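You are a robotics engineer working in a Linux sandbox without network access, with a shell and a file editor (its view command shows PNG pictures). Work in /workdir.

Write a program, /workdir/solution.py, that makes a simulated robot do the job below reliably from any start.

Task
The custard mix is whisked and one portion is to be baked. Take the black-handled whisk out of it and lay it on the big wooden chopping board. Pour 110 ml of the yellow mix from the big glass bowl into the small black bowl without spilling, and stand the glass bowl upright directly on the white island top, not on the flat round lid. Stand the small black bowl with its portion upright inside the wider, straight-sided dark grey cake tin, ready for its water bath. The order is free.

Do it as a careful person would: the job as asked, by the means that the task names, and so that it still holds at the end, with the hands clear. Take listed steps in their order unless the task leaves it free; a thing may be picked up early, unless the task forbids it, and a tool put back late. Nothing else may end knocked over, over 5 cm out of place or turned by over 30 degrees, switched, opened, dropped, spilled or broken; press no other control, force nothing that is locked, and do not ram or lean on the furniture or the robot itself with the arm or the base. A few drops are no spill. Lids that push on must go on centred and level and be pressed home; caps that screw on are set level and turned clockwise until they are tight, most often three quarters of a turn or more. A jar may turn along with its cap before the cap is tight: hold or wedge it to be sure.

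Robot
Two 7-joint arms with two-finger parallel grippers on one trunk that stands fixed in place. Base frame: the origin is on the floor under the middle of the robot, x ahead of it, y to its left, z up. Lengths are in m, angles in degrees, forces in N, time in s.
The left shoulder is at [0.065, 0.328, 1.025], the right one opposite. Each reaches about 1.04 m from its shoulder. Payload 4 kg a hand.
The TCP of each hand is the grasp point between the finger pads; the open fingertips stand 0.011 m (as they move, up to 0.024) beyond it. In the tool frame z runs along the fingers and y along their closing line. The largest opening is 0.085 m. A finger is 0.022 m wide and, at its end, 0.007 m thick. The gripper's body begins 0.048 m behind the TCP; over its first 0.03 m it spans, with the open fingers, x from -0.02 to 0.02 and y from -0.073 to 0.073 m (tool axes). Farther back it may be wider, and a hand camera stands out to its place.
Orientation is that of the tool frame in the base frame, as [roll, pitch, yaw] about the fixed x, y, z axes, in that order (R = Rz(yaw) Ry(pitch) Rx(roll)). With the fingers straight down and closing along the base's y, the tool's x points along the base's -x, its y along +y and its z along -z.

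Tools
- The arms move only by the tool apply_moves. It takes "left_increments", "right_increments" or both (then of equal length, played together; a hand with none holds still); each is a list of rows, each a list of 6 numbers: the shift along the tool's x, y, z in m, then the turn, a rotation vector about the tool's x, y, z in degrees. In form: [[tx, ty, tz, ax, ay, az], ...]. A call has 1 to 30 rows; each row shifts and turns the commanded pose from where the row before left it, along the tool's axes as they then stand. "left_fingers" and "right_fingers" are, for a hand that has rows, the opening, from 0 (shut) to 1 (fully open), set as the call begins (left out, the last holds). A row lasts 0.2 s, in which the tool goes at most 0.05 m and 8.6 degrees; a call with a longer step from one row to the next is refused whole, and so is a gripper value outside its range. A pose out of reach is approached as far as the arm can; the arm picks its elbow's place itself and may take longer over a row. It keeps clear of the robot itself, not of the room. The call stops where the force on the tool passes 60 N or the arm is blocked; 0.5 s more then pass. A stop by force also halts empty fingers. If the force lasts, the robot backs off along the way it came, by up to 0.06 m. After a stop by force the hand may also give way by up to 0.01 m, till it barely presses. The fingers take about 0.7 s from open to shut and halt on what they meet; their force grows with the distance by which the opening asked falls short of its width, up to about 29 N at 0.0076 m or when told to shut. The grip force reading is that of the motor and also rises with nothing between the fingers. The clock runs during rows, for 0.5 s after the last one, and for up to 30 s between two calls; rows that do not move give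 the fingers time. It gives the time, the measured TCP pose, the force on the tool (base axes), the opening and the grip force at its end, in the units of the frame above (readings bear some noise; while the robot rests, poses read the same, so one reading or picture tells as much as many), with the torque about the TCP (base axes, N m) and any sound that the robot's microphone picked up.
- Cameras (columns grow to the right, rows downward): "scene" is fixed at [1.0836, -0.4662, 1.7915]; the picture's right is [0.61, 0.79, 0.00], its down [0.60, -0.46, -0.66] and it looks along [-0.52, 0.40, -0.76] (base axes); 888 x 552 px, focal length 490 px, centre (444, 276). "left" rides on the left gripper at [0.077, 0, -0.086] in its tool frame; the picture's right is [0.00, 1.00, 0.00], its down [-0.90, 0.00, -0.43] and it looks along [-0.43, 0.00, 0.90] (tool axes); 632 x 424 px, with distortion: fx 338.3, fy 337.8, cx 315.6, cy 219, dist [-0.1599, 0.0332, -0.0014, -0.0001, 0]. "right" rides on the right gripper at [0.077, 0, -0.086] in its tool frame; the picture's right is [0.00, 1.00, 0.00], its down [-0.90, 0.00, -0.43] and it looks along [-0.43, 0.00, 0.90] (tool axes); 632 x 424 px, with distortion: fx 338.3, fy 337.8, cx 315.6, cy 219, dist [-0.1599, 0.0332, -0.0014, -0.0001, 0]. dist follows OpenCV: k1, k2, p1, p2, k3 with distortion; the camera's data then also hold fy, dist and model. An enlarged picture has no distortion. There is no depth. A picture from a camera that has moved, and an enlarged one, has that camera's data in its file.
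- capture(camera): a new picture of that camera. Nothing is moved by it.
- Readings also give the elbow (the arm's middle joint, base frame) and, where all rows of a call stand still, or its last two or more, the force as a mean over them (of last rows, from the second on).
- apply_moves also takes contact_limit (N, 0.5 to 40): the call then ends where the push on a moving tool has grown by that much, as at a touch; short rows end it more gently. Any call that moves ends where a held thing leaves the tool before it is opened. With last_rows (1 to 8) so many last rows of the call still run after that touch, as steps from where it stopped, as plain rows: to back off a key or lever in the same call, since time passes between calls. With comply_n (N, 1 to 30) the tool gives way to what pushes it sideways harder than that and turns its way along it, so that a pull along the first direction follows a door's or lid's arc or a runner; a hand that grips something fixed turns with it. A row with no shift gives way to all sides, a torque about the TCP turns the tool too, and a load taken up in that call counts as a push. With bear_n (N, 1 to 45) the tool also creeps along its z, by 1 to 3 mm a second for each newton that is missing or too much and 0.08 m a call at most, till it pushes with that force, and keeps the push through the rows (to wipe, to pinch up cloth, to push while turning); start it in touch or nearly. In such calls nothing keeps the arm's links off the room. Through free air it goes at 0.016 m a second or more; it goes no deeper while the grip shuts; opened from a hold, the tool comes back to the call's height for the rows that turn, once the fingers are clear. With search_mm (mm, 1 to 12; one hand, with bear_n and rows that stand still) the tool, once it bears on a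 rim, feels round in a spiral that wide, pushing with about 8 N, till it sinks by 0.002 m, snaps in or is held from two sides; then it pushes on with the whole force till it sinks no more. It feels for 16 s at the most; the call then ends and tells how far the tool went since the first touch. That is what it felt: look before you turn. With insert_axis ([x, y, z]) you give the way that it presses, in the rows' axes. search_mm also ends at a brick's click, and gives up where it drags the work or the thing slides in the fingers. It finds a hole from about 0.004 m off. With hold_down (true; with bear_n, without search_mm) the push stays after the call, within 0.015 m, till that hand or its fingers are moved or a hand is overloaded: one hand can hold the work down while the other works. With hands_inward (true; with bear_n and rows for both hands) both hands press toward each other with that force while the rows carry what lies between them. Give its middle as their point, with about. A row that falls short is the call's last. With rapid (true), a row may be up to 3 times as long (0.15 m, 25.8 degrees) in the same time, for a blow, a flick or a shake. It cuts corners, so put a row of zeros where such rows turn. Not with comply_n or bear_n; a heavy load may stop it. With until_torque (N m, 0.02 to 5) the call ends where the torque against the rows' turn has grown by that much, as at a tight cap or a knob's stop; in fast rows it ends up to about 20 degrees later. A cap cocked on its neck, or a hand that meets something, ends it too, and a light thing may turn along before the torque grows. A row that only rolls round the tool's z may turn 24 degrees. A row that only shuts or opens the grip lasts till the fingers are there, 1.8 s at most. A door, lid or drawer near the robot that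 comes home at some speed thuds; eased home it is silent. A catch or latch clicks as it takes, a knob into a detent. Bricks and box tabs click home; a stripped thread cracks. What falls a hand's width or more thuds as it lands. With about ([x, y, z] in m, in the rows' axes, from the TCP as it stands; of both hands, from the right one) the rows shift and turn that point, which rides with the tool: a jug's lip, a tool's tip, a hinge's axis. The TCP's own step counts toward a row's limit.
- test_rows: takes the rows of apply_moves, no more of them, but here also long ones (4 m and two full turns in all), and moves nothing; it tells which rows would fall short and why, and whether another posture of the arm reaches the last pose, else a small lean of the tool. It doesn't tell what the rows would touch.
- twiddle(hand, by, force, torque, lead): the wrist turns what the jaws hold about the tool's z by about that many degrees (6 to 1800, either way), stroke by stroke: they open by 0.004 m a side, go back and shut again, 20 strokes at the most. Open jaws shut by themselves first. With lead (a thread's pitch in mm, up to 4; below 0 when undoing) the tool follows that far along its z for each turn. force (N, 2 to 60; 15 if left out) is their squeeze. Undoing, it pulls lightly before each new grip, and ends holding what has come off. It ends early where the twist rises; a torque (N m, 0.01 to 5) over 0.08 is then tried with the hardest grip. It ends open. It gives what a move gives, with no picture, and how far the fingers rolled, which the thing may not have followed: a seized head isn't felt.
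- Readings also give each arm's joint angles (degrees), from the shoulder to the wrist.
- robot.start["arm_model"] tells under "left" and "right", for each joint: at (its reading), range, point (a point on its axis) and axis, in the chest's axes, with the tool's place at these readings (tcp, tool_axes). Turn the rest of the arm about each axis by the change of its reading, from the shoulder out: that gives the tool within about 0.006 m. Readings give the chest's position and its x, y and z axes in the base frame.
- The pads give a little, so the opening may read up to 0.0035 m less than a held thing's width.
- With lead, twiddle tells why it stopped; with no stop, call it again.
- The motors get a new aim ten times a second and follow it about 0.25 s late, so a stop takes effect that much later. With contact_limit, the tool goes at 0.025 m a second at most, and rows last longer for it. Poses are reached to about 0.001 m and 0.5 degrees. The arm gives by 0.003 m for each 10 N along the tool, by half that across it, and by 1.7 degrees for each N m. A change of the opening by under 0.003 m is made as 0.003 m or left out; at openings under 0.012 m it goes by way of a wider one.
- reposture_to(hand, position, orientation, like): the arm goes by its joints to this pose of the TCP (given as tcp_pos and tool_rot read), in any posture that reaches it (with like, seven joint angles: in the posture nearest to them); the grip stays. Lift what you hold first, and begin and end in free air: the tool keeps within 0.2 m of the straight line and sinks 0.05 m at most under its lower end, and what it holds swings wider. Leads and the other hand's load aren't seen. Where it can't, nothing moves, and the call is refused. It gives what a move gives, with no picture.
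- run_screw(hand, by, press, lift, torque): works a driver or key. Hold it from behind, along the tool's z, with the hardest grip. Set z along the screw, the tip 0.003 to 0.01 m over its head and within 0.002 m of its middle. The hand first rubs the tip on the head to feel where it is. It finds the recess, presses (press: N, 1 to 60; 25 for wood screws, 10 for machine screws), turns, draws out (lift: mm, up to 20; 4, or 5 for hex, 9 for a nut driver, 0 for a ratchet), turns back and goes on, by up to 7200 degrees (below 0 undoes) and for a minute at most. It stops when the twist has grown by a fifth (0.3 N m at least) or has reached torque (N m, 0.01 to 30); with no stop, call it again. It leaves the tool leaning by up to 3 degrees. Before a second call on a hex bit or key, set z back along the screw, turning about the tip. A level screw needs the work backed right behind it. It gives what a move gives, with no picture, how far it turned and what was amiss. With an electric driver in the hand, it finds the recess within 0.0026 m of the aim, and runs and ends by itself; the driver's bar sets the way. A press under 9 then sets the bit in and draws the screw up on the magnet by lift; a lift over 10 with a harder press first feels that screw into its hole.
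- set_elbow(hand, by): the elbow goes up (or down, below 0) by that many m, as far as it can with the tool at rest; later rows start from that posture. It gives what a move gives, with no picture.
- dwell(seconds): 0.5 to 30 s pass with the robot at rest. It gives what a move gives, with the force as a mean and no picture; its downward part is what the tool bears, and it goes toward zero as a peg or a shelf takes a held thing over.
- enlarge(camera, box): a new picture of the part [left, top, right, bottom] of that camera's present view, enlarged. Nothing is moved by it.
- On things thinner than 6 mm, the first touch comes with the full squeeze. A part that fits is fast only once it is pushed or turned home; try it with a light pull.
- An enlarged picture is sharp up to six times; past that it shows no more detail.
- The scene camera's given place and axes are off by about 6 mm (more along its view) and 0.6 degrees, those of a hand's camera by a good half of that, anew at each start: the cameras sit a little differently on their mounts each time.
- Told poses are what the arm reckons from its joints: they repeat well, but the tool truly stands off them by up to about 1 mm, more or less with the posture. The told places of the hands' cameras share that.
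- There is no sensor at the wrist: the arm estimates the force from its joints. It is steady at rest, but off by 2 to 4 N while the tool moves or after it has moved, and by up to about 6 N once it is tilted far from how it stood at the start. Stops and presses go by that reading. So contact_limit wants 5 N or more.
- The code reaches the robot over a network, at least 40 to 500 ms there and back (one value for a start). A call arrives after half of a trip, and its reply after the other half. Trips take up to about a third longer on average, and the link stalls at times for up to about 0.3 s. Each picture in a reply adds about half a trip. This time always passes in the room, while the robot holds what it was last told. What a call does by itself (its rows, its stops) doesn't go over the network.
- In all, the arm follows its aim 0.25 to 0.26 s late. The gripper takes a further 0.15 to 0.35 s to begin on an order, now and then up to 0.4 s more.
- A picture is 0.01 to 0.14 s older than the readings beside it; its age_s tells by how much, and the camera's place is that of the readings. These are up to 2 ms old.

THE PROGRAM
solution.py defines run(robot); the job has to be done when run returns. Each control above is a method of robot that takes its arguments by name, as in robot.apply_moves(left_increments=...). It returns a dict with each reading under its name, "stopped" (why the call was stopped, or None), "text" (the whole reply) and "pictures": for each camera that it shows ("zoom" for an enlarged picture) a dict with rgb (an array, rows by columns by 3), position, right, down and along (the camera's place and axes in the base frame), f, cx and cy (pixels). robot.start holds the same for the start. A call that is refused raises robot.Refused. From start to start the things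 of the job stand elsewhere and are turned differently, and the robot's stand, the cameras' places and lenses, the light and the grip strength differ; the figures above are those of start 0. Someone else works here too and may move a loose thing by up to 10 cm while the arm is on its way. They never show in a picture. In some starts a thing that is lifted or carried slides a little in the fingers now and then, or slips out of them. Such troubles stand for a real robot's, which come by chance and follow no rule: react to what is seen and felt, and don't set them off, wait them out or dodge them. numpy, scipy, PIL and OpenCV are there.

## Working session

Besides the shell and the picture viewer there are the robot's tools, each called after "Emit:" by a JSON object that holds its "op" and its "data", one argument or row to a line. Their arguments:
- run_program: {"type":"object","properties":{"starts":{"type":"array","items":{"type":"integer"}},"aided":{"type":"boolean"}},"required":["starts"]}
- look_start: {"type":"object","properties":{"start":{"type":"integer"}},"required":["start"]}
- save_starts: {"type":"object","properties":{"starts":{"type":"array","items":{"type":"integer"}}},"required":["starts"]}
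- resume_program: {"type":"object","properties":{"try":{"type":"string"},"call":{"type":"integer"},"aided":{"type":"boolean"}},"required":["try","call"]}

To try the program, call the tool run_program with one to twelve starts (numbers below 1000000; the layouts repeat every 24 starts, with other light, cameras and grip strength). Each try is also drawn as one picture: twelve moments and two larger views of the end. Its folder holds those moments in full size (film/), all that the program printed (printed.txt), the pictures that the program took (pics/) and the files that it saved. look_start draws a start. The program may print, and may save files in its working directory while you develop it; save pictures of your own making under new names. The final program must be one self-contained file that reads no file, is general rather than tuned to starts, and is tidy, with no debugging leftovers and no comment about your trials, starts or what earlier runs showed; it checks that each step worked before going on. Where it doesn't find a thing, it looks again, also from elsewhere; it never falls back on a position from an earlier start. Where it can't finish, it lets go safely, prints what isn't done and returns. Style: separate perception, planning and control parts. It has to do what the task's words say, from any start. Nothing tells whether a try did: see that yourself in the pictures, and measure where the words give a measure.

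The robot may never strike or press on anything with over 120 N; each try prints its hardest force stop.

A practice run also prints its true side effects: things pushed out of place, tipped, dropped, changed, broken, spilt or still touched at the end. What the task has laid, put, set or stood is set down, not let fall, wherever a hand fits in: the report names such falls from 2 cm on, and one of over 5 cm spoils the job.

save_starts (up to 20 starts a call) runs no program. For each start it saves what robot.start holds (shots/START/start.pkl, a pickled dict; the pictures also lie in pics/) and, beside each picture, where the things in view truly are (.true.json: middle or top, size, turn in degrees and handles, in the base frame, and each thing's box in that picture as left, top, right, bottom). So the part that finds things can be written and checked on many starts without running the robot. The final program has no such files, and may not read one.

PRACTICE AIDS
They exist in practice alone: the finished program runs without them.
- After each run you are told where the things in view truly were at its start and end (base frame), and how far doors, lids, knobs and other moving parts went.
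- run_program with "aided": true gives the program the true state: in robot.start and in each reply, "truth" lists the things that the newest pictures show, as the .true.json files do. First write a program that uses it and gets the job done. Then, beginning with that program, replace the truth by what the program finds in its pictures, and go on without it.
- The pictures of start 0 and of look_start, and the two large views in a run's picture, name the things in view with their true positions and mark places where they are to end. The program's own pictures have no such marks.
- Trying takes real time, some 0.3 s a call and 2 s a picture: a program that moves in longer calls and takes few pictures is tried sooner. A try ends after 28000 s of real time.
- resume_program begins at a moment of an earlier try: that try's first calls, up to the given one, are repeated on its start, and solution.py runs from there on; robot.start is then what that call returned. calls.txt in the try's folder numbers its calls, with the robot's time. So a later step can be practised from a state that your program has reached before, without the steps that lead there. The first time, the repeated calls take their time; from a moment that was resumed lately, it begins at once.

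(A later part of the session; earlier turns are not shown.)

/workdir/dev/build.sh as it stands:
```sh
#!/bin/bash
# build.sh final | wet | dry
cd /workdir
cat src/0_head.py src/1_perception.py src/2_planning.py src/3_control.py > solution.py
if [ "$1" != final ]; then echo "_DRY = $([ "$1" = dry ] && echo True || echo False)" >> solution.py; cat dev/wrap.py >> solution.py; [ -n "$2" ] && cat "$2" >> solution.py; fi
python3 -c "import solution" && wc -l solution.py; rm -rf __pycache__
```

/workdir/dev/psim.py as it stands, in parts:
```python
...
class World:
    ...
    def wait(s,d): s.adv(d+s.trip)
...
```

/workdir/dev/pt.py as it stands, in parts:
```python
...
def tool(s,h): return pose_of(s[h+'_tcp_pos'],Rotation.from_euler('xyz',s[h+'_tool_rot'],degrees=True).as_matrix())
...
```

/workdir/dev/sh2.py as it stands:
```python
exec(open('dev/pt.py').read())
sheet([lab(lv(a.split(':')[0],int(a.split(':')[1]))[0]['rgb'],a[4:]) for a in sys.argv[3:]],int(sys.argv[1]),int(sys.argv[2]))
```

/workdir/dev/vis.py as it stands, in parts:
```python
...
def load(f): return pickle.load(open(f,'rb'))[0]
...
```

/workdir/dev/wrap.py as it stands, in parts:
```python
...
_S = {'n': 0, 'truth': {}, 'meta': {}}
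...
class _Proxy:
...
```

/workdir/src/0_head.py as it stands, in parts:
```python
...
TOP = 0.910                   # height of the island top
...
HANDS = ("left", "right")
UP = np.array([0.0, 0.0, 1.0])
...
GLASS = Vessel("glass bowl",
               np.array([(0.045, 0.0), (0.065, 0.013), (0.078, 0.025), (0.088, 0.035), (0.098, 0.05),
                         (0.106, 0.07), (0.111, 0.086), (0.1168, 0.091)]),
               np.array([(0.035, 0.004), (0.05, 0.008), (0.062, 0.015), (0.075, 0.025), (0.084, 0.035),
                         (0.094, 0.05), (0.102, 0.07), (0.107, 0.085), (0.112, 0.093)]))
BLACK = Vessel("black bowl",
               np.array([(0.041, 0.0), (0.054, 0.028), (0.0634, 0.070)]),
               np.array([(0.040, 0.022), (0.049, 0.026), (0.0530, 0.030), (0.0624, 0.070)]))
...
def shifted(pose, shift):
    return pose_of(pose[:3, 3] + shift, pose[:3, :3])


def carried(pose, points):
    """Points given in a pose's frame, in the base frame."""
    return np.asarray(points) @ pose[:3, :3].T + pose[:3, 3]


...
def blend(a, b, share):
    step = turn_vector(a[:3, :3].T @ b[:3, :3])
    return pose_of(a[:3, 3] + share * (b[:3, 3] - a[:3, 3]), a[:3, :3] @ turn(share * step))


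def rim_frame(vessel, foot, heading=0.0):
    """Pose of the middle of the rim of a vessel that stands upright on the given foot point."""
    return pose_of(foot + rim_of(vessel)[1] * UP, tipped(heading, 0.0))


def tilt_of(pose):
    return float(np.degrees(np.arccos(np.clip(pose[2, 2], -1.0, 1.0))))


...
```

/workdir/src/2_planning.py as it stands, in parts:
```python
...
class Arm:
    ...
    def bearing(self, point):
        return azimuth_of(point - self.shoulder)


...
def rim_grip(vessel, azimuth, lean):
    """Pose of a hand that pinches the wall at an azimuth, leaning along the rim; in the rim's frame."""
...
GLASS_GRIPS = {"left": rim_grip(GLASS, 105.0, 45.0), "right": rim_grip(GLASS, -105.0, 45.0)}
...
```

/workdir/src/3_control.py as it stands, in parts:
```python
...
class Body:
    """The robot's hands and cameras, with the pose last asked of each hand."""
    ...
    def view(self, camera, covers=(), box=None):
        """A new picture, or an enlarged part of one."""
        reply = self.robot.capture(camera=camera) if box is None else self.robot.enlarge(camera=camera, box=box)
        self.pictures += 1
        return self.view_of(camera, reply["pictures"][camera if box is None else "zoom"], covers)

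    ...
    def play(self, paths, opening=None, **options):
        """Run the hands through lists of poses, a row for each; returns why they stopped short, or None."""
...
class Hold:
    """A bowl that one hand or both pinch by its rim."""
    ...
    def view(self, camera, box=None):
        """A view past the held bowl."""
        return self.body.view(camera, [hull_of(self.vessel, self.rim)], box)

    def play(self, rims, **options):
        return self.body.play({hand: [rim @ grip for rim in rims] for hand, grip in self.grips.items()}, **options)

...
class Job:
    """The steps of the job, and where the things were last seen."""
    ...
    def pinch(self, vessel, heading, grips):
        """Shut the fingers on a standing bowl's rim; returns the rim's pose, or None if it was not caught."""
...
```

View /workdir/dev/m.png

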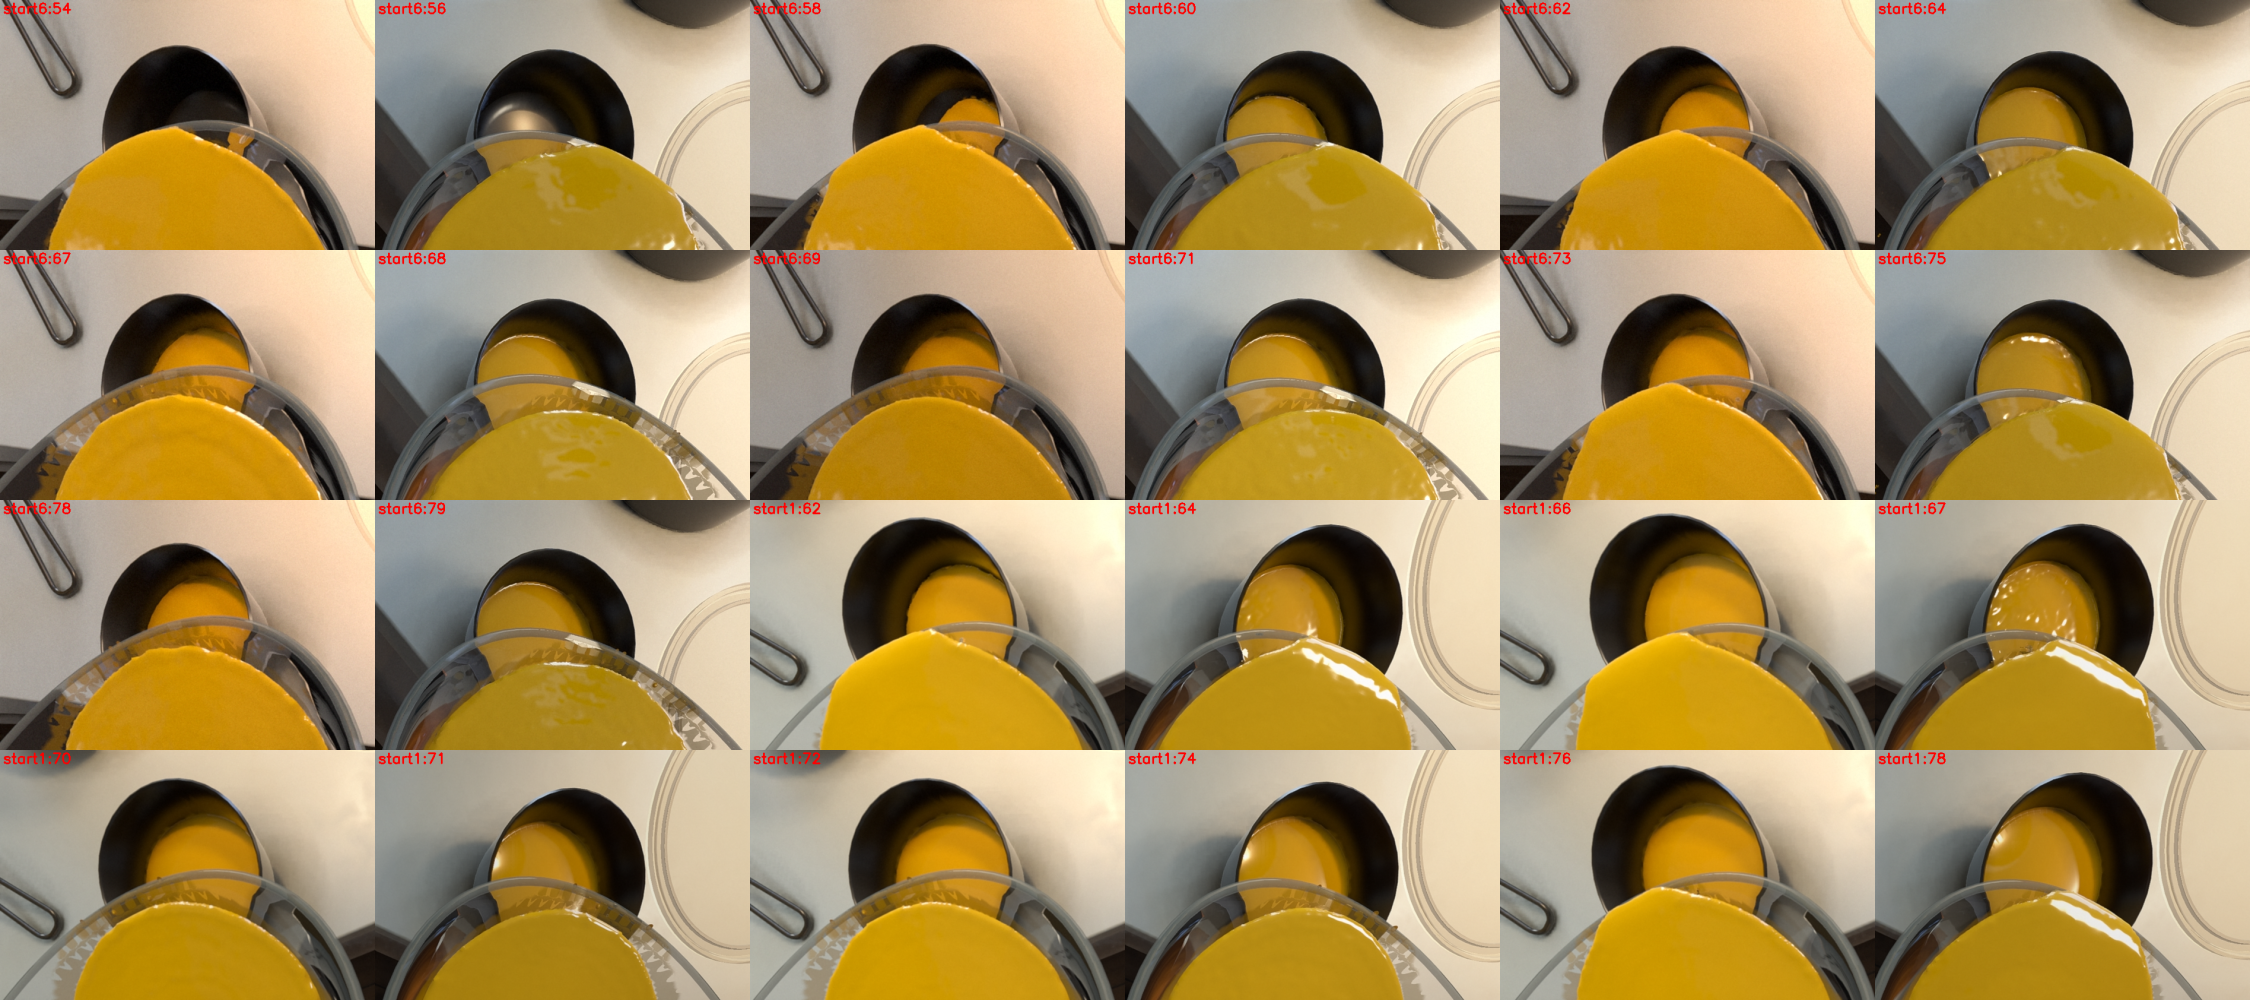

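```bash
cd /workdir; for i in 0 1 2 3 4 5 6 7; do echo == $i; awk '/w0.0320/{f=1} f' runs/010_start$i/log.txt | grep -E "apply_|TRUTH black|sink" | sed 's/J\[[^]]*\]//g' | cut -c1-110 | sed -n 3,14p; done; python3 dev/sh2.py 3 424 010_start6:{107,117,123} 
```

```text
== 0
== 1
== 2
102  184.3 apply_ l n6 [0.4492, 0.381, 0.9775] F[1, 0, 0] w0.0320   
103  186.7 apply_ l n5 [0.449, 0.3802, 0.9779] F[1, -3, 0] w0.0079   
      TRUTH black bowl [0.451, 0.322, 0.946] 0
104  190.5 apply_ l n11 [0.4489, 0.3808, 1.0779] F[2, -4, -6] w0.0076   
      TRUTH black bowl [0.451, 0.323, 1.044] 1
105  196.1 apply_ l n24 [0.6928, 0.4187, 1.0761] F[0, -3, -7] w0.0076   
      TRUTH black bowl [0.698, 0.362, 1.042] 1
107  197.9 apply_ l n3 [0.6932, 0.4186, 1.0605] F[0, -2, -7] w0.0076   
      TRUTH black bowl [0.698, 0.362, 1.026] 1
108  203.0 apply_ l n30 [0.6926, 0.4189, 0.9828] F[1, -2, -4] w0.0076  ["stopped in row 22 (left hand): the fo
      TRUTH black bowl [0.698, 0.362, 0.95] 1
      sink -> 0.001 [0.02s]
== 3
113  175.8 apply_ l n6 [0.384, 0.2644, 0.9777] F[0, -1, 1] w0.0320   
114  177.9 apply_ l n5 [0.3839, 0.2644, 0.9779] F[0, 0, 2] w0.0076   
      TRUTH black bowl [0.377, 0.206, 0.945] 0
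115  180.8 apply_ l n11 [0.383, 0.2648, 1.078] F[0, 0, -3] w0.0076   
      TRUTH black bowl [0.377, 0.207, 1.044] 2
116  186.8 apply_ l n27 [0.6452, 0.3206, 1.0779] F[0, -1, -3] w0.0076   
      TRUTH black bowl [0.646, 0.262, 1.044] 1
118  188.4 apply_ l n3 [0.6453, 0.3205, 1.0621] F[0, 0, -2] w0.0076   
      TRUTH black bowl [0.646, 0.262, 1.028] 1
119  193.9 apply_ l n30 [0.6456, 0.3214, 0.982] F[1, 0, 1] w0.0076  ["stopped in row 24 (left hand): the force
      TRUTH black bowl [0.647, 0.262, 0.949] 0
      sink -> 0.001 [0.02s]
== 4
== 5
== 6
109  205.8 apply_ l n6 [0.358, 0.31, 0.9775] F[0, -1, -2] w0.0320   
110  208.2 apply_ l n5 [0.3579, 0.31, 0.9786] F[0, 1, 0] w0.0028   
      TRUTH black bowl [0.355, 0.252, 0.945] 0
111  210.9 apply_ l n11 [0.3578, 0.311, 1.0773] F[1, -1, -3] w0.0000  ['stopped in row 11 (left hand): the hel
      TRUTH black bowl [0.364, 0.326, 0.945] 0
112  213.3 apply_ l n5 [0.3579, 0.3109, 1.0777] F[0, -1, -3] w0.0320   
113  215.3 apply_ l n6 [0.359, 0.322, 1.1261] F[2, -2, -4] w0.0320   
114  217.3 apply_ l n5 [0.2392, 0.2665, 1.1498] F[0, -2, -2] w0.0000   
116  221.1 apply_ l n9 [0.371, 0.2552, 1.0277] F[2, -1, 1] w0.0320   
118  222.7 apply_ l n1 [0.3666, 0.2594, 1.027] F[1, -2, -1] w0.0320   
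119  225.4 apply_ l n6 [0.3677, 0.2707, 0.9776] F[1, -1, 0] w0.0320   
120  227.9 apply_ l n5 [0.3666, 0.2709, 0.9789] F[1, -3, 1] w0.0080   
== 7
140  233.6 apply_ l n6 [0.4177, 0.3796, 0.9778] F[-3, 2, -1] w0.0320   
141  235.9 apply_ l n5 [0.4175, 0.3793, 0.9782] F[-3, 1, -1] w0.0029   
      TRUTH black bowl [0.422, 0.321, 0.946] 0
142  238.9 apply_ l n11 [0.4181, 0.3795, 1.0781] F[-2, 2, -5] w0.0029   
      TRUTH black bowl [0.423, 0.322, 1.043] 2
143  245.0 apply_ l n27 [0.6886, 0.4154, 1.077] F[-2, 2, -5] w0.0029   
      TRUTH black bowl [0.695, 0.358, 1.043] 2
      TRUTH black bowl [0.695, 0.357, 1.043] 2
145  246.8 apply_ l n3 [0.6888, 0.4151, 1.0607] F[-2, 2, -5] w0.0029   
      TRUTH black bowl [0.695, 0.357, 1.027] 2
146  252.2 apply_ l n30 [0.6877, 0.4157, 0.9821] F[-2, 2, -2] w0.0029  ["stopped in row 23 (left hand): the fo
      TRUTH black bowl [0.694, 0.358, 0.95] 0
```

View /workdir/dev/m.png

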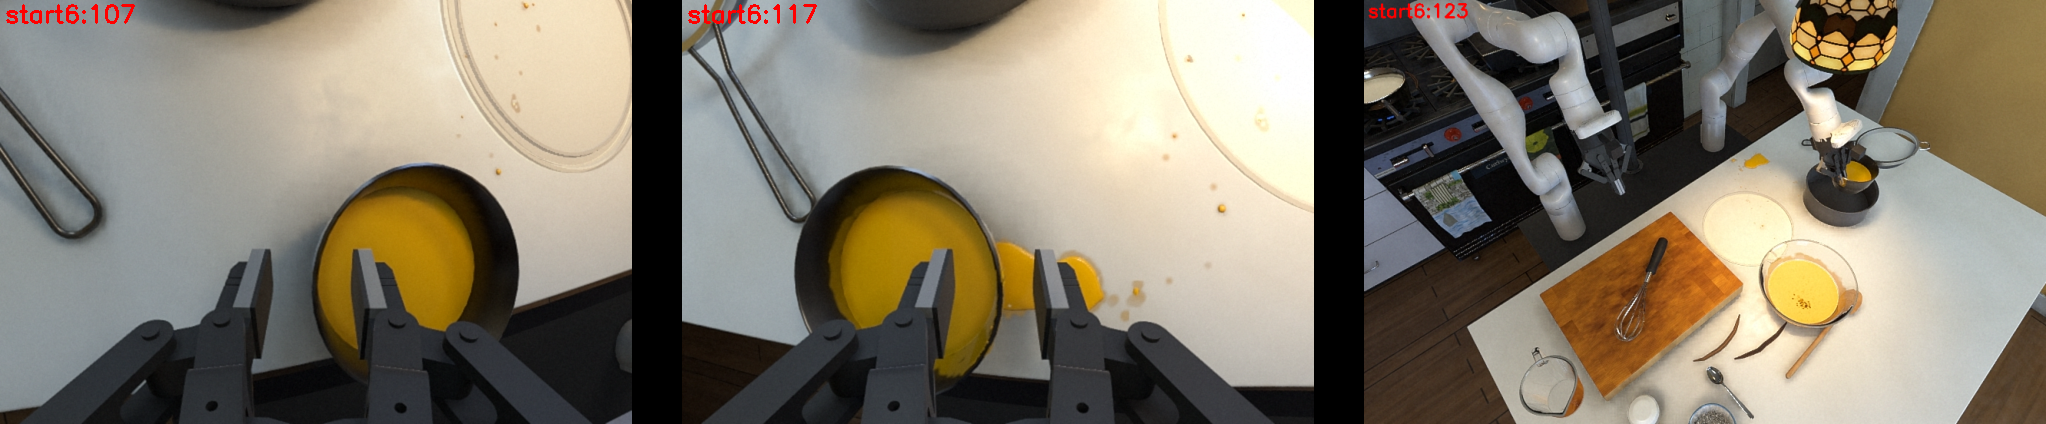

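```bash
cd /workdir; python3 - <<'E'
import pickle
s=pickle.load(open('shots/6/start.pkl','rb'))
open('dev/resume.py','w').write('_ARM = %r\n'%s['arm_model']+'''
def resumed(fn):
    def run(robot):
        import contextlib
        st = dict(robot.dwell(seconds=0.5)); st.setdefault('arm_model', _ARM); st['pictures'] = {c: robot.capture(camera=c)['pictures'][c] for c in ('scene', 'left', 'right')}
        with open('log.txt', 'w', buffering=1) as fh, contextlib.redirect_stdout(fh):
            p = _Proxy(robot); p.start = st; _S['state'] = st
            try: fn(p)
            except Exception: print(_tb.format_exc())
    return run
''')
E
cat dev/resume.py > dev/x1.py; cat >> dev/x1.py <<'E'
def exp(robot):
    job = Job(robot); body = job.body
    job.places[BLACK.name] = np.array([.353,.252,TOP])
    grips = {'left': rim_grip(BLACK, 90., 25.)}
    rim = job.pinch(BLACK, 0.5*body.arms['left'].bearing(job.places[BLACK.name]), grips)
    hold = Hold(body, BLACK, grips, rim)
    body.view('left')
    for k in range(14):
        r = hold.play([shifted(hold.rim, .008*UP)]); body.view('left'); body.view('scene', box=[470,150,620,260])
        print('   grip', body.state['left_grip_force'], body.state['left_moment'])
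        if r: break
    body.wait(2.); body.view('left')
run = resumed(exp)
E
dev/build.sh wet dev/x1.py; sed -n 103,112p runs/010_start6/calls.txt
```

```text
1627 solution.py
103 193.3 s capture
104 197.0 s apply_moves
105 197.3 s capture
106 200.8 s apply_moves
107 201.1 s capture
108 202.3 s apply_moves
109 205.8 s apply_moves
110 208.2 s apply_moves
111 210.9 s apply_moves
112 213.3 s apply_moves
```

Emit:
{"op": "resume_program", "data": {
  "try": "010_start6",
  "call": 104,
  "aided": true
}}

```text
start 6: the program ran to its end; ended at 232 s after 33 calls; force stops 0; side effects: none; picture: runs/011_start6/film.png
truly, at the start (base frame, m): whisk middle [0.472, 0.028, 0.999], turned 11.0 degrees; big chopping board top [0.512, -0.322, 0.959], turned 90.0 degrees; glass mixing bowl middle [0.547, 0.038, 0.96], turned 90.0 degrees; black bowl middle [0.348, 0.252, 0.945], turned 93.0 degrees; island top [0.73, 0.02, 0.91], turned 90.0 degrees; cake tin top [0.64, 0.31, 0.914], turned 90.0 degrees; bowl lid middle [0.532, 0.036, 0.915], turned 90.0 degrees; chopping board middle [0.512, -0.322, 0.935], turned 89.0 degrees; cake tin middle [0.64, 0.31, 0.947], turned 90.0 degrees
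truly, at the end (base frame, m): whisk middle [0.519, -0.314, 0.983], turned -56.0 degrees; big chopping board top [0.512, -0.322, 0.959], turned 90.0 degrees; glass mixing bowl middle [0.775, -0.02, 0.957], turned 89.0 degrees; black bowl middle [0.35, 0.292, 0.945], turned 104.0 degrees; island top [0.73, 0.02, 0.91], turned 90.0 degrees; cake tin top [0.64, 0.31, 0.914], turned 90.0 degrees; chopping board middle [0.512, -0.322, 0.935], turned 89.0 degrees; sieve middle [0.575, 0.532, 0.932], turned -153.0 degrees; cake tin middle [0.64, 0.31, 0.947], turned 90.0 degrees; bowl lid middle [0.53, 0.036, 0.915], turned 90.0 degrees; measuring jug middle [0.567, -0.588, 0.969], turned -5.0 degrees; spent vanilla pod middle [0.724, -0.251, 0.912], turned 94.0 degrees
truly, parts that move: kitchen timer dial turns from 0 (shut) to 355 (open) degrees: 0 at the start, 0 to 0 on the way, 0 at the end
```

```bash
cd /workdir; grep -v "spot_\|capture\|enlarge" runs/011_start6/log.txt | sed 's/J\[[^]]*\]//g' | cut -c1-170; ls runs/011_start6 | grep pkl | tr '\n' ' '; python3 dev/sh2.py 6 250 011_start6:{06,08,11,14,17,20,23,26,09,12,15,18,21,24,27,29}
```

```text
      TRUTH whisk [0.519, -0.314, 0.983] 4 [[0.468, -0.24, 0.977]]
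      TRUTH glass mixing bowl [0.775, -0.02, 0.957] 0
      TRUTH black bowl [0.348, 0.252, 0.945] 0
      TRUTH cake tin_top [0.64, 0.31, 0.914]
      TRUTH chopping board [0.512, -0.322, 0.935] 0
      TRUTH bowl lid [0.53, 0.036, 0.915] 0
      fit_glass_rim -> (P[ 0.772 -0.018  1.004] r[0. 0. 0.], 0.936) [0.04s]
      fit_dark_rim black bowl -> (P[0.35  0.254 0.98 ] r[0. 0. 0.], 0.800) [0.03s]
      fit_dark_rim cake tin -> (P[0.634 0.317 0.984] r[0. 0. 0.], 0.940) [0.02s]
      find_board -> P[ 0.508 -0.32   0.96 ] r[ 0.  0. -3.] [1.28s]
  1  205.6 apply_ l n8 [0.3626, 0.3237, 1.0263] F[2, -1, -2] w0.0320   
      TRUTH cake tin [0.64, 0.31, 0.947] 0
      fit_dark_rim black bowl -> (P[0.35  0.255 0.98 ] r[0. 0. 0.], 0.513) [0.04s]
  3  207.2 apply_ l n1 [0.3592, 0.3261, 1.0263] F[2, -1, -2] w0.0320   
  4  210.0 apply_ l n6 [0.3582, 0.3158, 0.9778] F[1, -2, -3] w0.0320   
  5  212.9 apply_ l n5 [0.358, 0.3153, 0.9782] F[-1, -2, -1] w0.0028   
      TRUTH black bowl [0.355, 0.257, 0.945] 0
  7  214.4 apply_ l n1 [0.3584, 0.3161, 0.9837] F[1, 0, -7] w0.0028   
      TRUTH black bowl [0.356, 0.258, 0.948] 2
      TRUTH black bowl [0.356, 0.259, 0.949] 2
      TRUTH black bowl [0.356, 0.258, 0.949] 2
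   grip 23.2 [0.24, -0.11, -0.28]
 10  216.4 apply_ l n1 [0.3586, 0.3164, 0.9931] F[2, -2, -3] w0.0037   
      TRUTH black bowl [0.355, 0.258, 0.948] 4
      TRUTH black bowl [0.355, 0.257, 0.948] 3
      TRUTH black bowl [0.355, 0.257, 0.949] 3
   grip 10.3 [0.31, -0.08, -0.15]
 13  218.7 apply_ l n1 [0.3581, 0.3167, 1.0012] F[1, 0, -6] w0.0028   
      TRUTH black bowl [0.355, 0.258, 0.959] 2
      TRUTH black bowl [0.355, 0.257, 0.958] 2
   grip 23.4 [0.16, -0.18, -0.18]
 16  221.3 apply_ l n1 [0.3586, 0.316, 1.0094] F[0, -2, -8] w0.0028   
      TRUTH black bowl [0.355, 0.257, 0.967] 2
   grip 23.5 [0.42, -0.37, -0.16]
 19  223.3 apply_ l n1 [0.3576, 0.3165, 1.0178] F[0, -2, -8] w0.0028   
      TRUTH black bowl [0.354, 0.257, 0.975] 2
   grip 23.6 [0.31, -0.37, -0.16]
 22  225.2 apply_ l n1 [0.3577, 0.3163, 1.0258] F[2, -1, -8] w0.0028   
      TRUTH black bowl [0.354, 0.257, 0.983] 2
   grip 23.8 [0.43, -0.08, -0.13]
 25  227.4 apply_ l n1 [0.358, 0.3159, 1.0341] F[2, -2, -3] w0.0000  ['stopped in row 1 (left hand): the held thing left the tool; the commanded pose is now the measured 
      TRUTH black bowl [0.35, 0.292, 0.945] 0
   grip 22.8 [0.08, -0.06, 0.0]
 28  231.2 dwell  
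v002.pkl v006.pkl v008.pkl v009.pkl v011.pkl v012.pkl v014.pkl v015.pkl v017.pkl v018.pkl v020.pkl v021.pkl v023.pkl v024.pkl v026.pkl v027.pkl v029.pkl 
```

View /workdir/dev/m.png

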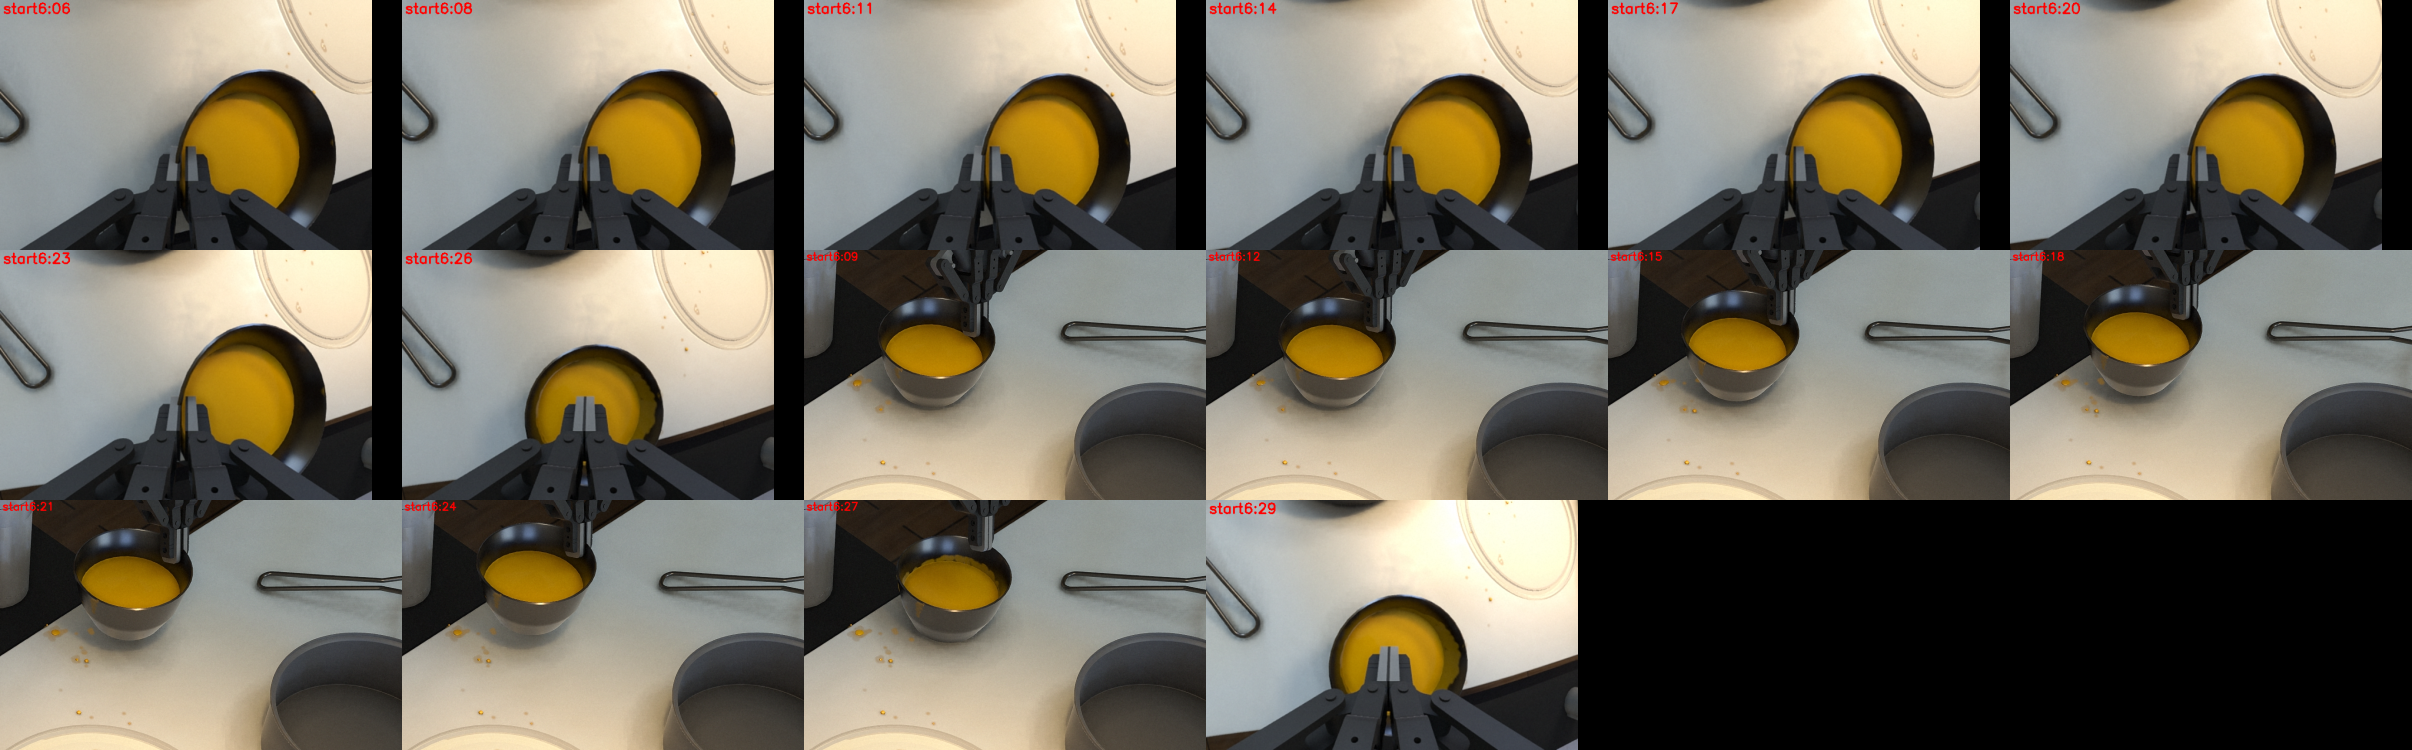

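```bash
cd /workdir; cat > dev/slides.py <<'E'
exec(open('dev/pt.py').read());exec(open('src/2_planning.py').read())
import re,os
for run in sys.argv[1:]:
    print(run);last=None
    for f in sorted(glob.glob(f'runs/{run}/v*.pkl')):
        p,t,s=pickle.load(open(f,'rb'));T={x['name']:x for x in t or [] if 'centre' in x}
        if 'glass mixing bowl' not in T or not all(.001<s[h+'_grip_width']<.012 for h in HANDS): continue
        c=np.array(T['glass mixing bowl']['centre']);tilt=T['glass mixing bowl']['tilt']
        nom=blend(*[tool(s,h)@np.linalg.inv(GLASS_GRIPS[h]) for h in HANDS],.5)
        rel=carried(np.linalg.inv(nom),c)+[0,0,.0445]
        o=(tuple((rel*1e3).round().astype(int).tolist()),s['left_grip_width'],s['right_grip_width'])
        if last is None or np.abs(np.array(o[0])-last[0]).max()>1.5 or abs(o[1]-last[1])+abs(o[2]-last[2])>.0003: print('  ',f[-7:-4],'%.0f'%s['time_s'],*o,'pitch',round(tilt-tilt_of(nom)),s['left_grip_force'],s['right_grip_force']);last=o
E
python3 dev/slides.py 010_start{0,1,2,3,4,5,6,7} 009_start6; for i in 0 1 2 3 4 5 6 7; do echo -n "$i whisk: "; grep "TRUTH whisk" runs/010_start$i/log.txt | sed 's/.*TRUTH whisk//' | awk '{printf "%s/%s ", $3,$4}'; echo; done
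```

```text
010_start0
   042 95 (0, -1, 0) 0.0077 0.0072 pitch 1 27.9 28.1
   045 104 (-2, 4, -10) 0.0065 0.006 pitch 4 28.3 28.5
   051 109 (-4, 4, -13) 0.0067 0.0053 pitch 6 28.9 28.0
   061 118 (-4, 4, -13) 0.0072 0.0053 pitch 7 28.7 28.1
   067 123 (-4, 4, -13) 0.0067 0.0053 pitch 7 28.1 27.3
   071 132 (-6, 4, -15) 0.0067 0.0053 pitch 3 28.2 27.8
   078 142 (-5, 3, -16) 0.0072 0.0053 pitch -6 27.9 27.4
010_start1
   041 100 (-1, 2, -3) 0.0073 0.0073 pitch 2 27.9 27.6
010_start2
   041 94 (-7, 10, -14) 0.0065 0.0061 pitch 6 31.9 30.9
   076 136 (-7, 10, -14) 0.0065 0.0058 pitch -7 32.1 30.9
010_start3
   041 90 (-1, 1, 0) 0.0073 0.0073 pitch 2 22.2 21.2
   047 100 (-3, 0, -1) 0.0073 0.0073 pitch 2 22.4 21.8
010_start4
   041 91 (2, 0, -1) 0.0077 0.0071 pitch 1 37.4 37.9
   044 99 (0, 0, -2) 0.0077 0.0071 pitch 1 37.4 38.3
010_start5
   041 95 (-4, 0, -3) 0.0071 0.0065 pitch 3 34.7 35.1
   044 103 (-8, 1, -9) 0.0059 0.0059 pitch 7 35.2 35.0
   075 136 (-11, -1, -13) 0.0053 0.0059 pitch -2 34.1 35.5
010_start6
   041 98 (-5, 1, 0) 0.0071 0.0076 pitch 2 27.2 26.6
   044 106 (-8, -1, -5) 0.0064 0.0069 pitch 5 26.6 26.5
   075 136 (-8, -2, -7) 0.0064 0.0071 pitch 7 26.8 26.9
   082 149 (-8, -5, -13) 0.006 0.008 pitch -3 27.4 26.7
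   089 159 (-9, -6, -14) 0.0055 0.008 pitch -9 27.2 26.8
010_start7
   041 90 (0, 0, -2) 0.0072 0.0072 pitch 2 25.6 26.3
   074 150 (1, 0, -3) 0.0067 0.0072 pitch 1 25.3 26.1
   077 158 (-2, -1, -6) 0.0064 0.0067 pitch 3 26.0 26.8
   115 193 (-5, 0, -8) 0.0064 0.0064 pitch -1 26.2 26.4
009_start6
   042 96 (-3, -1, 0) 0.0076 0.0071 pitch 2 27.2 26.9
   045 100 (-7, -6, -9) 0.0071 0.0071 pitch 6 27.4 27.7
   054 120 (-13, -8, -16) 0.0053 0.0071 pitch -5 26.3 27.0
   080 179 (-4, -1, -4) 0.0076 0.0071 pitch 0 26.9 27.0
   086 191 (-6, -1, -7) 0.006 0.0069 pitch 5 26.9 27.1
   096 205 (-8, -1, -9) 0.0055 0.0069 pitch 2 26.7 26.9
0 whisk: 0.999]/29 0.999]/29 1.128]/4 1.128]/4 1.128]/4 1.009]/4 0.984]/4 0.983]/4 
1 whisk: 0.999]/29 0.999]/29 1.127]/5 1.125]/5 1.125]/5 1.007]/5 0.984]/6 0.983]/4 
2 whisk: 0.999]/29 0.999]/29 1.133]/7 1.132]/8 1.013]/8 0.988]/8 0.983]/4 
3 whisk: 0.999]/29 0.999]/29 1.12]/6 1.12]/6 1.001]/6 0.983]/6 0.983]/4 
4 whisk: 0.999]/29 0.998]/29 1.133]/11 1.132]/11 1.012]/11 0.988]/11 0.983]/4 
5 whisk: 0.999]/29 0.999]/28 1.132]/7 1.131]/7 1.13]/7 1.011]/7 0.987]/7 0.983]/4 
6 whisk: 0.999]/29 0.999]/30 1.124]/12 1.124]/11 1.123]/11 1.003]/11 0.984]/11 0.983]/4 
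7 whisk: 0.999]/29 0.999]/29 1.127]/4 1.124]/4 1.004]/4 0.984]/5 0.983]/4 
```

```bash
cd /workdir; for i in 0 1 4 5; do echo == $i; awk '/w0.03[12]/{f=1} f' runs/010_start$i/log.txt | grep -E "apply_|TRUTH black|sink" | sed 's/J\[[^]]*\]//g' | cut -c1-80 | sed -n 4,12p; done; for i in 0 2 5 3; do echo == $i; awk '/w0.03[78]/{f=1} f' runs/010_start$i/log.txt | grep -E "apply_|TRUTH glass|fit_glass" | sed 's/J\[[^]]*\]//g' | cut -c1-150 | sed -n 1,16p; done
```

```text
== 0
 97  178.4 apply_ l n5 [0.4685, 0.3255, 0.9766] F[-2, -1, 2] w0.0077   
      TRUTH black bowl [0.468, 0.266, 0.945] 0
 98  181.3 apply_ l n11 [0.4693, 0.3262, 1.0769] F[0, 0, -4] w0.0077   
      TRUTH black bowl [0.469, 0.268, 1.044] 1
 99  187.5 apply_ l n27 [0.7408, 0.3708, 1.0733] F[0, 0, -4] w0.0067   
      TRUTH black bowl [0.747, 0.312, 1.04] 3
101  189.4 apply_ l n3 [0.7404, 0.3719, 1.0576] F[0, 0, -3] w0.0067   
      TRUTH black bowl [0.747, 0.313, 1.024] 3
102  194.2 apply_ l n30 [0.7403, 0.3713, 0.9838] F[1, 2, -1] w0.0072  ["stopped 
== 1
111  208.7 apply_ l n5 [0.4123, 0.314, 0.9781] F[-2, -2, 1] w0.0028   
      TRUTH black bowl [0.411, 0.255, 0.945] 0
112  211.9 apply_ l n11 [0.4128, 0.3141, 1.0781] F[0, 0, -6] w0.0028   
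      TRUTH black bowl [0.412, 0.256, 1.044] 2
113  218.4 apply_ l n27 [0.6868, 0.3721, 1.0761] F[-1, -1, -4] w0.0028   
      TRUTH black bowl [0.692, 0.313, 1.042] 2
115  220.7 apply_ l n3 [0.6869, 0.3723, 1.0602] F[0, -1, -2] w0.0028   
      TRUTH black bowl [0.692, 0.313, 1.026] 2
116  226.1 apply_ l n30 [0.6858, 0.372, 0.9823] F[-1, 1, 0] w0.0028  ["stopped i
== 4
108  179.9 apply_ l n5 [0.4735, 0.3123, 0.978] F[3, -3, 3] w0.0068   
      TRUTH black bowl [0.472, 0.253, 0.945] 0
109  183.6 apply_ l n11 [0.4733, 0.3116, 1.0775] F[0, -1, -4] w0.0065   
      TRUTH black bowl [0.471, 0.253, 1.043] 1
110  189.7 apply_ l n27 [0.7397, 0.3739, 1.0762] F[1, 0, -4] w0.0065   
      TRUTH black bowl [0.742, 0.315, 1.042] 1
112  191.7 apply_ l n3 [0.7403, 0.3737, 1.0602] F[1, -2, -4] w0.0065   
      TRUTH black bowl [0.743, 0.315, 1.026] 1
113  196.8 apply_ l n30 [0.7395, 0.3744, 0.9828] F[2, 0, -2] w0.0065  ["stopped 
== 5
102  188.2 apply_ l n5 [0.407, 0.2574, 0.9773] F[-1, 0, 0] w0.0040   
      TRUTH black bowl [0.402, 0.199, 0.946] 0
103  191.1 apply_ l n11 [0.4073, 0.258, 1.0774] F[-1, -1, -5] w0.0040   
      TRUTH black bowl [0.402, 0.2, 1.044] 2
104  197.7 apply_ l n29 [0.6945, 0.3178, 1.0777] F[-1, 0, -6] w0.0040   
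      TRUTH black bowl [0.697, 0.26, 1.045] 1
106  199.5 apply_ l n3 [0.6954, 0.3183, 1.0608] F[0, -1, -5] w0.0040   
      TRUTH black bowl [0.697, 0.26, 1.028] 1
107  205.0 apply_ l n30 [0.6946, 0.3182, 0.9812] F[0, 0, -4] w0.0040  ["stopped 
== 0
 35   85.6 apply_ l n12 [0.6183, 0.1609, 1.0398] F[-1, 0, 3] w0.0379  r n12 [0.6199, -0.0774, 1.0405] F[-1, 0, 1] w0.0379   
      fit_glass_rim -> (P[0.645 0.039 1.007] r[0. 0. 0.], 0.969) [0.04s]
      fit_glass_rim -> (P[0.651 0.04  1.005] r[0. 0. 0.], 1.244) [0.04s]
 38   87.4 apply_ l n1 [0.6155, 0.1589, 1.0397] F[-1, 0, 4] w0.0379  r n1 [0.6176, -0.0791, 1.0397] F[-1, 0, 1] w0.0379   
 39   90.1 apply_ l n6 [0.6197, 0.1432, 0.9924] F[-1, 1, 2] w0.0379  r n6 [0.6216, -0.0634, 0.9918] F[-1, 0, 1] w0.0379   
 40   92.6 apply_ l n5 [0.6203, 0.1427, 0.9931] F[-1, 3, 2] w0.0072  r n5 [0.6221, -0.0647, 0.9916] F[0, -3, 0] w0.0072   
      TRUTH glass mixing bowl [0.648, 0.039, 0.96] 1
 41   95.4 apply_ l n10 [0.6196, 0.1434, 1.0885] F[-1, 4, -6] w0.0077  r n10 [0.6213, -0.0641, 1.0887] F[-1, -1, -8] w0.0072   
      TRUTH glass mixing bowl [0.647, 0.039, 1.056] 1
      fit_glass_rim -> (P[0.651 0.04  1.1  ] r[-0.2  2.   0. ], 0.614) [0.47s]
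 44  103.5 apply_ l n30 [0.3023, 0.372, 1.0944] F[1, 9, -11] w0.0065  r n30 [0.3014, 0.1578, 1.0974] F[-1, -9, -4] w0.0060   
      TRUTH glass mixing bowl [0.313, 0.27, 1.047] 22
      fit_glass_rim -> (P[0.33  0.265 1.088] r[ 4.2 22.5 -0.8], 0.722) [0.44s]
 47  106.3 apply_ l n4 [0.3084, 0.3723, 1.0879] F[1, 10, -11] w0.0065  r n4 [0.3138, 0.1586, 1.106] F[-3, -9, -3] w0.0060   
      TRUTH glass mixing bowl [0.32, 0.268, 1.047] 25
      fit_glass_rim -> (P[0.337 0.267 1.085] r[-0.4 23.3  0.1], 0.764) [0.40s]
== 2
 34   84.9 apply_ l n11 [0.5691, 0.208, 1.0406] F[1, -4, -3] w0.0382  r n11 [0.5691, -0.0311, 1.0406] F[0, 1, 2] w0.0382   
      fit_glass_rim -> (P[0.603 0.084 1.002] r[0. 0. 0.], 0.950) [0.04s]
      fit_glass_rim -> (P[0.603 0.09  1.006] r[0. 0. 0.], 1.295) [0.04s]
 37   86.6 apply_ l n1 [0.5708, 0.2063, 1.0403] F[-1, -4, -2] w0.0382  r n1 [0.571, -0.0314, 1.0403] F[0, 1, 2] w0.0382   
 38   89.4 apply_ l n6 [0.5754, 0.1912, 0.9924] F[-1, -1, -3] w0.0382  r n6 [0.575, -0.0161, 0.9927] F[-1, -1, 3] w0.0382   
 39   91.7 apply_ l n5 [0.5753, 0.1908, 0.9943] F[1, 0, -3] w0.0076  r n5 [0.5752, -0.0165, 0.993] F[0, -2, 2] w0.0072   
      TRUTH glass mixing bowl [0.597, 0.088, 0.96] 1
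 40   94.4 apply_ l n10 [0.5755, 0.1969, 1.0849] F[2, 4, -10] w0.0065  r n10 [0.5766, -0.0208, 1.0883] F[-1, -6, -5] w0.0061   
      TRUTH glass mixing bowl [0.597, 0.098, 1.038] 7
      TRUTH glass mixing bowl [0.597, 0.098, 1.039] 7
      fit_glass_rim -> (P[0.606 0.09  1.092] r[ 5.9  8.4 -0.1], 0.610) [0.46s]
 43  102.4 apply_ l n30 [0.2838, 0.4226, 1.0918] F[0, 14, -15] w0.0068  r n30 [0.295, 0.2059, 1.1143] F[-1, -16, 0] w0.0061   
      TRUTH glass mixing bowl [0.297, 0.319, 1.05] 19
      TRUTH glass mixing bowl [0.298, 0.319, 1.05] 20
      TRUTH glass mixing bowl [0.297, 0.319, 1.05] 20
      fit_glass_rim -> (P[0.318 0.314 1.09 ] r[ 1.2 20.3 -0.3], 0.777) [0.42s]
== 5
 34   85.4 apply_ l n12 [0.5654, 0.1024, 1.0399] F[1, 1, 0] w0.0381  r n12 [0.5661, -0.1357, 1.0401] F[-1, 0, 2] w0.0381   
      fit_glass_rim -> (P[ 0.607 -0.017  1.003] r[0. 0. 0.], 0.987) [0.04s]
      fit_glass_rim -> (P[ 0.595 -0.017  1.004] r[0. 0. 0.], 1.198) [0.04s]
 37   87.3 apply_ l n1 [0.5687, 0.1022, 1.04] F[1, 0, -2] w0.0381  r n1 [0.5698, -0.1364, 1.0403] F[-2, -2, 2] w0.0381   
 38   90.1 apply_ l n6 [0.5731, 0.0865, 0.9924] F[1, 0, -2] w0.0381  r n6 [0.5743, -0.1198, 0.9922] F[0, -3, 2] w0.0381   
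 39   92.5 apply_ l n5 [0.5739, 0.0885, 0.9922] F[1, 5, -2] w0.0077  r n5 [0.5742, -0.1198, 0.9941] F[0, -4, 2] w0.0065   
      TRUTH glass mixing bowl [0.599, -0.015, 0.96] 1
 40   95.2 apply_ l n10 [0.5725, 0.0881, 1.0863] F[-1, 4, -10] w0.0071  r n10 [0.5731, -0.1219, 1.0857] F[1, -5, -6] w0.0065   
      TRUTH glass mixing bowl [0.595, -0.017, 1.05] 4
      fit_glass_rim -> (P[ 0.603 -0.017  1.096] r[-2.5  5.1  0. ], 0.609) [0.45s]
 43  103.3 apply_ l n30 [0.2393, 0.3065, 1.1008] F[-1, 7, -10] w0.0059  r n30 [0.2382, 0.0924, 1.0888] F[1, -8, -7] w0.0059   
      TRUTH glass mixing bowl [0.249, 0.202, 1.049] 20
      fit_glass_rim -> (P[0.269 0.198 1.09 ] r[ 1.1 20.4 -0.2], 0.757) [0.45s]
 46  106.0 apply_ l n3 [0.2416, 0.3062, 1.0985] F[-1, 6, -10] w0.0059  r n3 [0.2412, 0.0922, 1.0907] F[0, -9, -7] w0.0059   
      TRUTH glass mixing bowl [0.25, 0.201, 1.048] 23
      fit_glass_rim -> (P[0.27  0.197 1.086] r[ 0.3 21.8 -0.1], 0.747) [0.39s]
== 3
 34   80.4 apply_ l n11 [0.5206, 0.1197, 1.0379] F[1, -1, 2] w0.0380  r n11 [0.5217, -0.12, 1.0397] F[1, -2, 2] w0.0380   
      fit_glass_rim -> (P[ 0.549 -0.013  1.001] r[0. 0. 0.], 0.977) [0.04s]
      fit_glass_rim -> (P[ 0.55  -0.016  1.015] r[0. 0. 0.], 1.271) [0.04s]
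 37   81.9 apply_ l n1 [0.5168, 0.1062, 1.0377] F[0, 0, 2] w0.0380  r n1 [0.5178, -0.1337, 1.0397] F[1, -2, 3] w0.0380   
 38   84.5 apply_ l n6 [0.5206, 0.0904, 0.9912] F[1, -2, 2] w0.0380  r n6 [0.5219, -0.1174, 0.9926] F[1, -2, 4] w0.0380   
 39   87.5 apply_ l n5 [0.5208, 0.0905, 0.991] F[1, -1, 1] w0.0073  r n5 [0.522, -0.1168, 0.9928] F[0, 0, 2] w0.0073   
      TRUTH glass mixing bowl [0.548, -0.013, 0.96] 0
 40   90.2 apply_ l n10 [0.5212, 0.0899, 1.088] F[3, -3, -6] w0.0073  r n10 [0.522, -0.1174, 1.088] F[0, 1, -7] w0.0073   
      TRUTH glass mixing bowl [0.547, -0.013, 1.055] 2
      fit_glass_rim -> (P[ 0.556 -0.015  1.097] r[ 0.4  2.3 -0. ], 0.670) [0.47s]
 43   97.8 apply_ l n30 [0.2049, 0.3124, 1.0979] F[0, -4, -7] w0.0073  r n30 [0.2063, 0.1047, 1.0992] F[2, 3, -7] w0.0073   
      TRUTH glass mixing bowl [0.22, 0.209, 1.059] 19
      fit_glass_rim -> (P[0.235 0.205 1.095] r[-0.1 16.2  0. ], 0.680) [0.47s]
 46  100.4 apply_ l n4 [0.2123, 0.3105, 1.092] F[1, -4, -6] w0.0073  r n4 [0.2138, 0.1027, 1.0929] F[1, 3, -6] w0.0073   
      TRUTH glass mixing bowl [0.224, 0.207, 1.052] 23
      fit_glass_rim -> (P[0.24  0.204 1.086] r[-0.6 19.4  0.1], 0.641) [0.40s]
```

```bash
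cd /workdir; cat dev/resume.py > dev/x2.py; cat >> dev/x2.py <<'E'
def exp(robot):
    body = Body(robot)
    def note(t=''): print('   grip', t, body.state['left_grip_force'], body.state['right_grip_force'], body.state['left_moment'], body.state['right_moment'])
    rim = rim_frame(GLASS, np.array([.603,.087,TOP+.003]))
    hold = Hold(body, GLASS, HANDS, rim)
    for k in range(16):
        hold.play([shifted(hold.rim, .006*UP)]); note()
    for k in range(6):
        hold.play([shifted(hold.rim, np.array([-.01,0,0]))]); note()
    body.view('left'); body.view('right')
run = resumed(exp)
E
dev/build.sh wet dev/x2.py
```

```text
1625 solution.py
```

Emit:
{"op": "resume_program", "data": {
  "try": "010_start2",
  "call": 39,
  "aided": true
}}

```text
start 2: the program ran to its end; ended at 115 s after 28 calls; force stops 0; side effects: mixing bowl is still touched; picture: runs/012_start2/film.png
truly, at the start (base frame, m): whisk middle [0.522, 0.078, 0.999], turned 11.0 degrees; big chopping board top [0.562, -0.272, 0.959], turned 90.0 degrees; glass mixing bowl middle [0.597, 0.088, 0.96], turned 90.0 degrees; black bowl middle [0.445, 0.319, 0.945], turned -98.0 degrees; island top [0.78, 0.07, 0.91], turned 90.0 degrees; cake tin top [0.69, 0.36, 0.914], turned 90.0 degrees; bowl lid middle [0.582, 0.086, 0.915], turned 90.0 degrees; chopping board middle [0.562, -0.272, 0.935], turned 89.0 degrees
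truly, at the end (base frame, m): whisk middle [0.553, -0.269, 0.983], turned -59.0 degrees; big chopping board top [0.562, -0.272, 0.959], turned 90.0 degrees; glass mixing bowl middle [0.539, 0.096, 1.041], turned 92.0 degrees; black bowl middle [0.445, 0.319, 0.945], turned -98.0 degrees; island top [0.78, 0.07, 0.91], turned 90.0 degrees; cake tin top [0.69, 0.36, 0.914], turned 90.0 degrees; bowl lid middle [0.58, 0.086, 0.915], turned 90.0 degrees; cake tin middle [0.69, 0.36, 0.947], turned 90.0 degrees; chopping board middle [0.562, -0.272, 0.935], turned 89.0 degrees; spent vanilla pod middle [0.774, -0.201, 0.912], turned 94.0 degrees; split vanilla pod middle [0.845, -0.129, 0.912], turned 82.0 degrees; sieve middle [0.625, 0.581, 0.932], turned -153.0 degrees; wooden spoon middle [0.925, 0.0, 0.918], turned 93.0 degrees; teaspoon middle [0.87, -0.265, 0.917], turned -178.0 degrees
truly, parts that move: kitchen timer dial turns from 0 (shut) to 355 (open) degrees: 0 at the start, 0 to 0 on the way, 0 at the end
```

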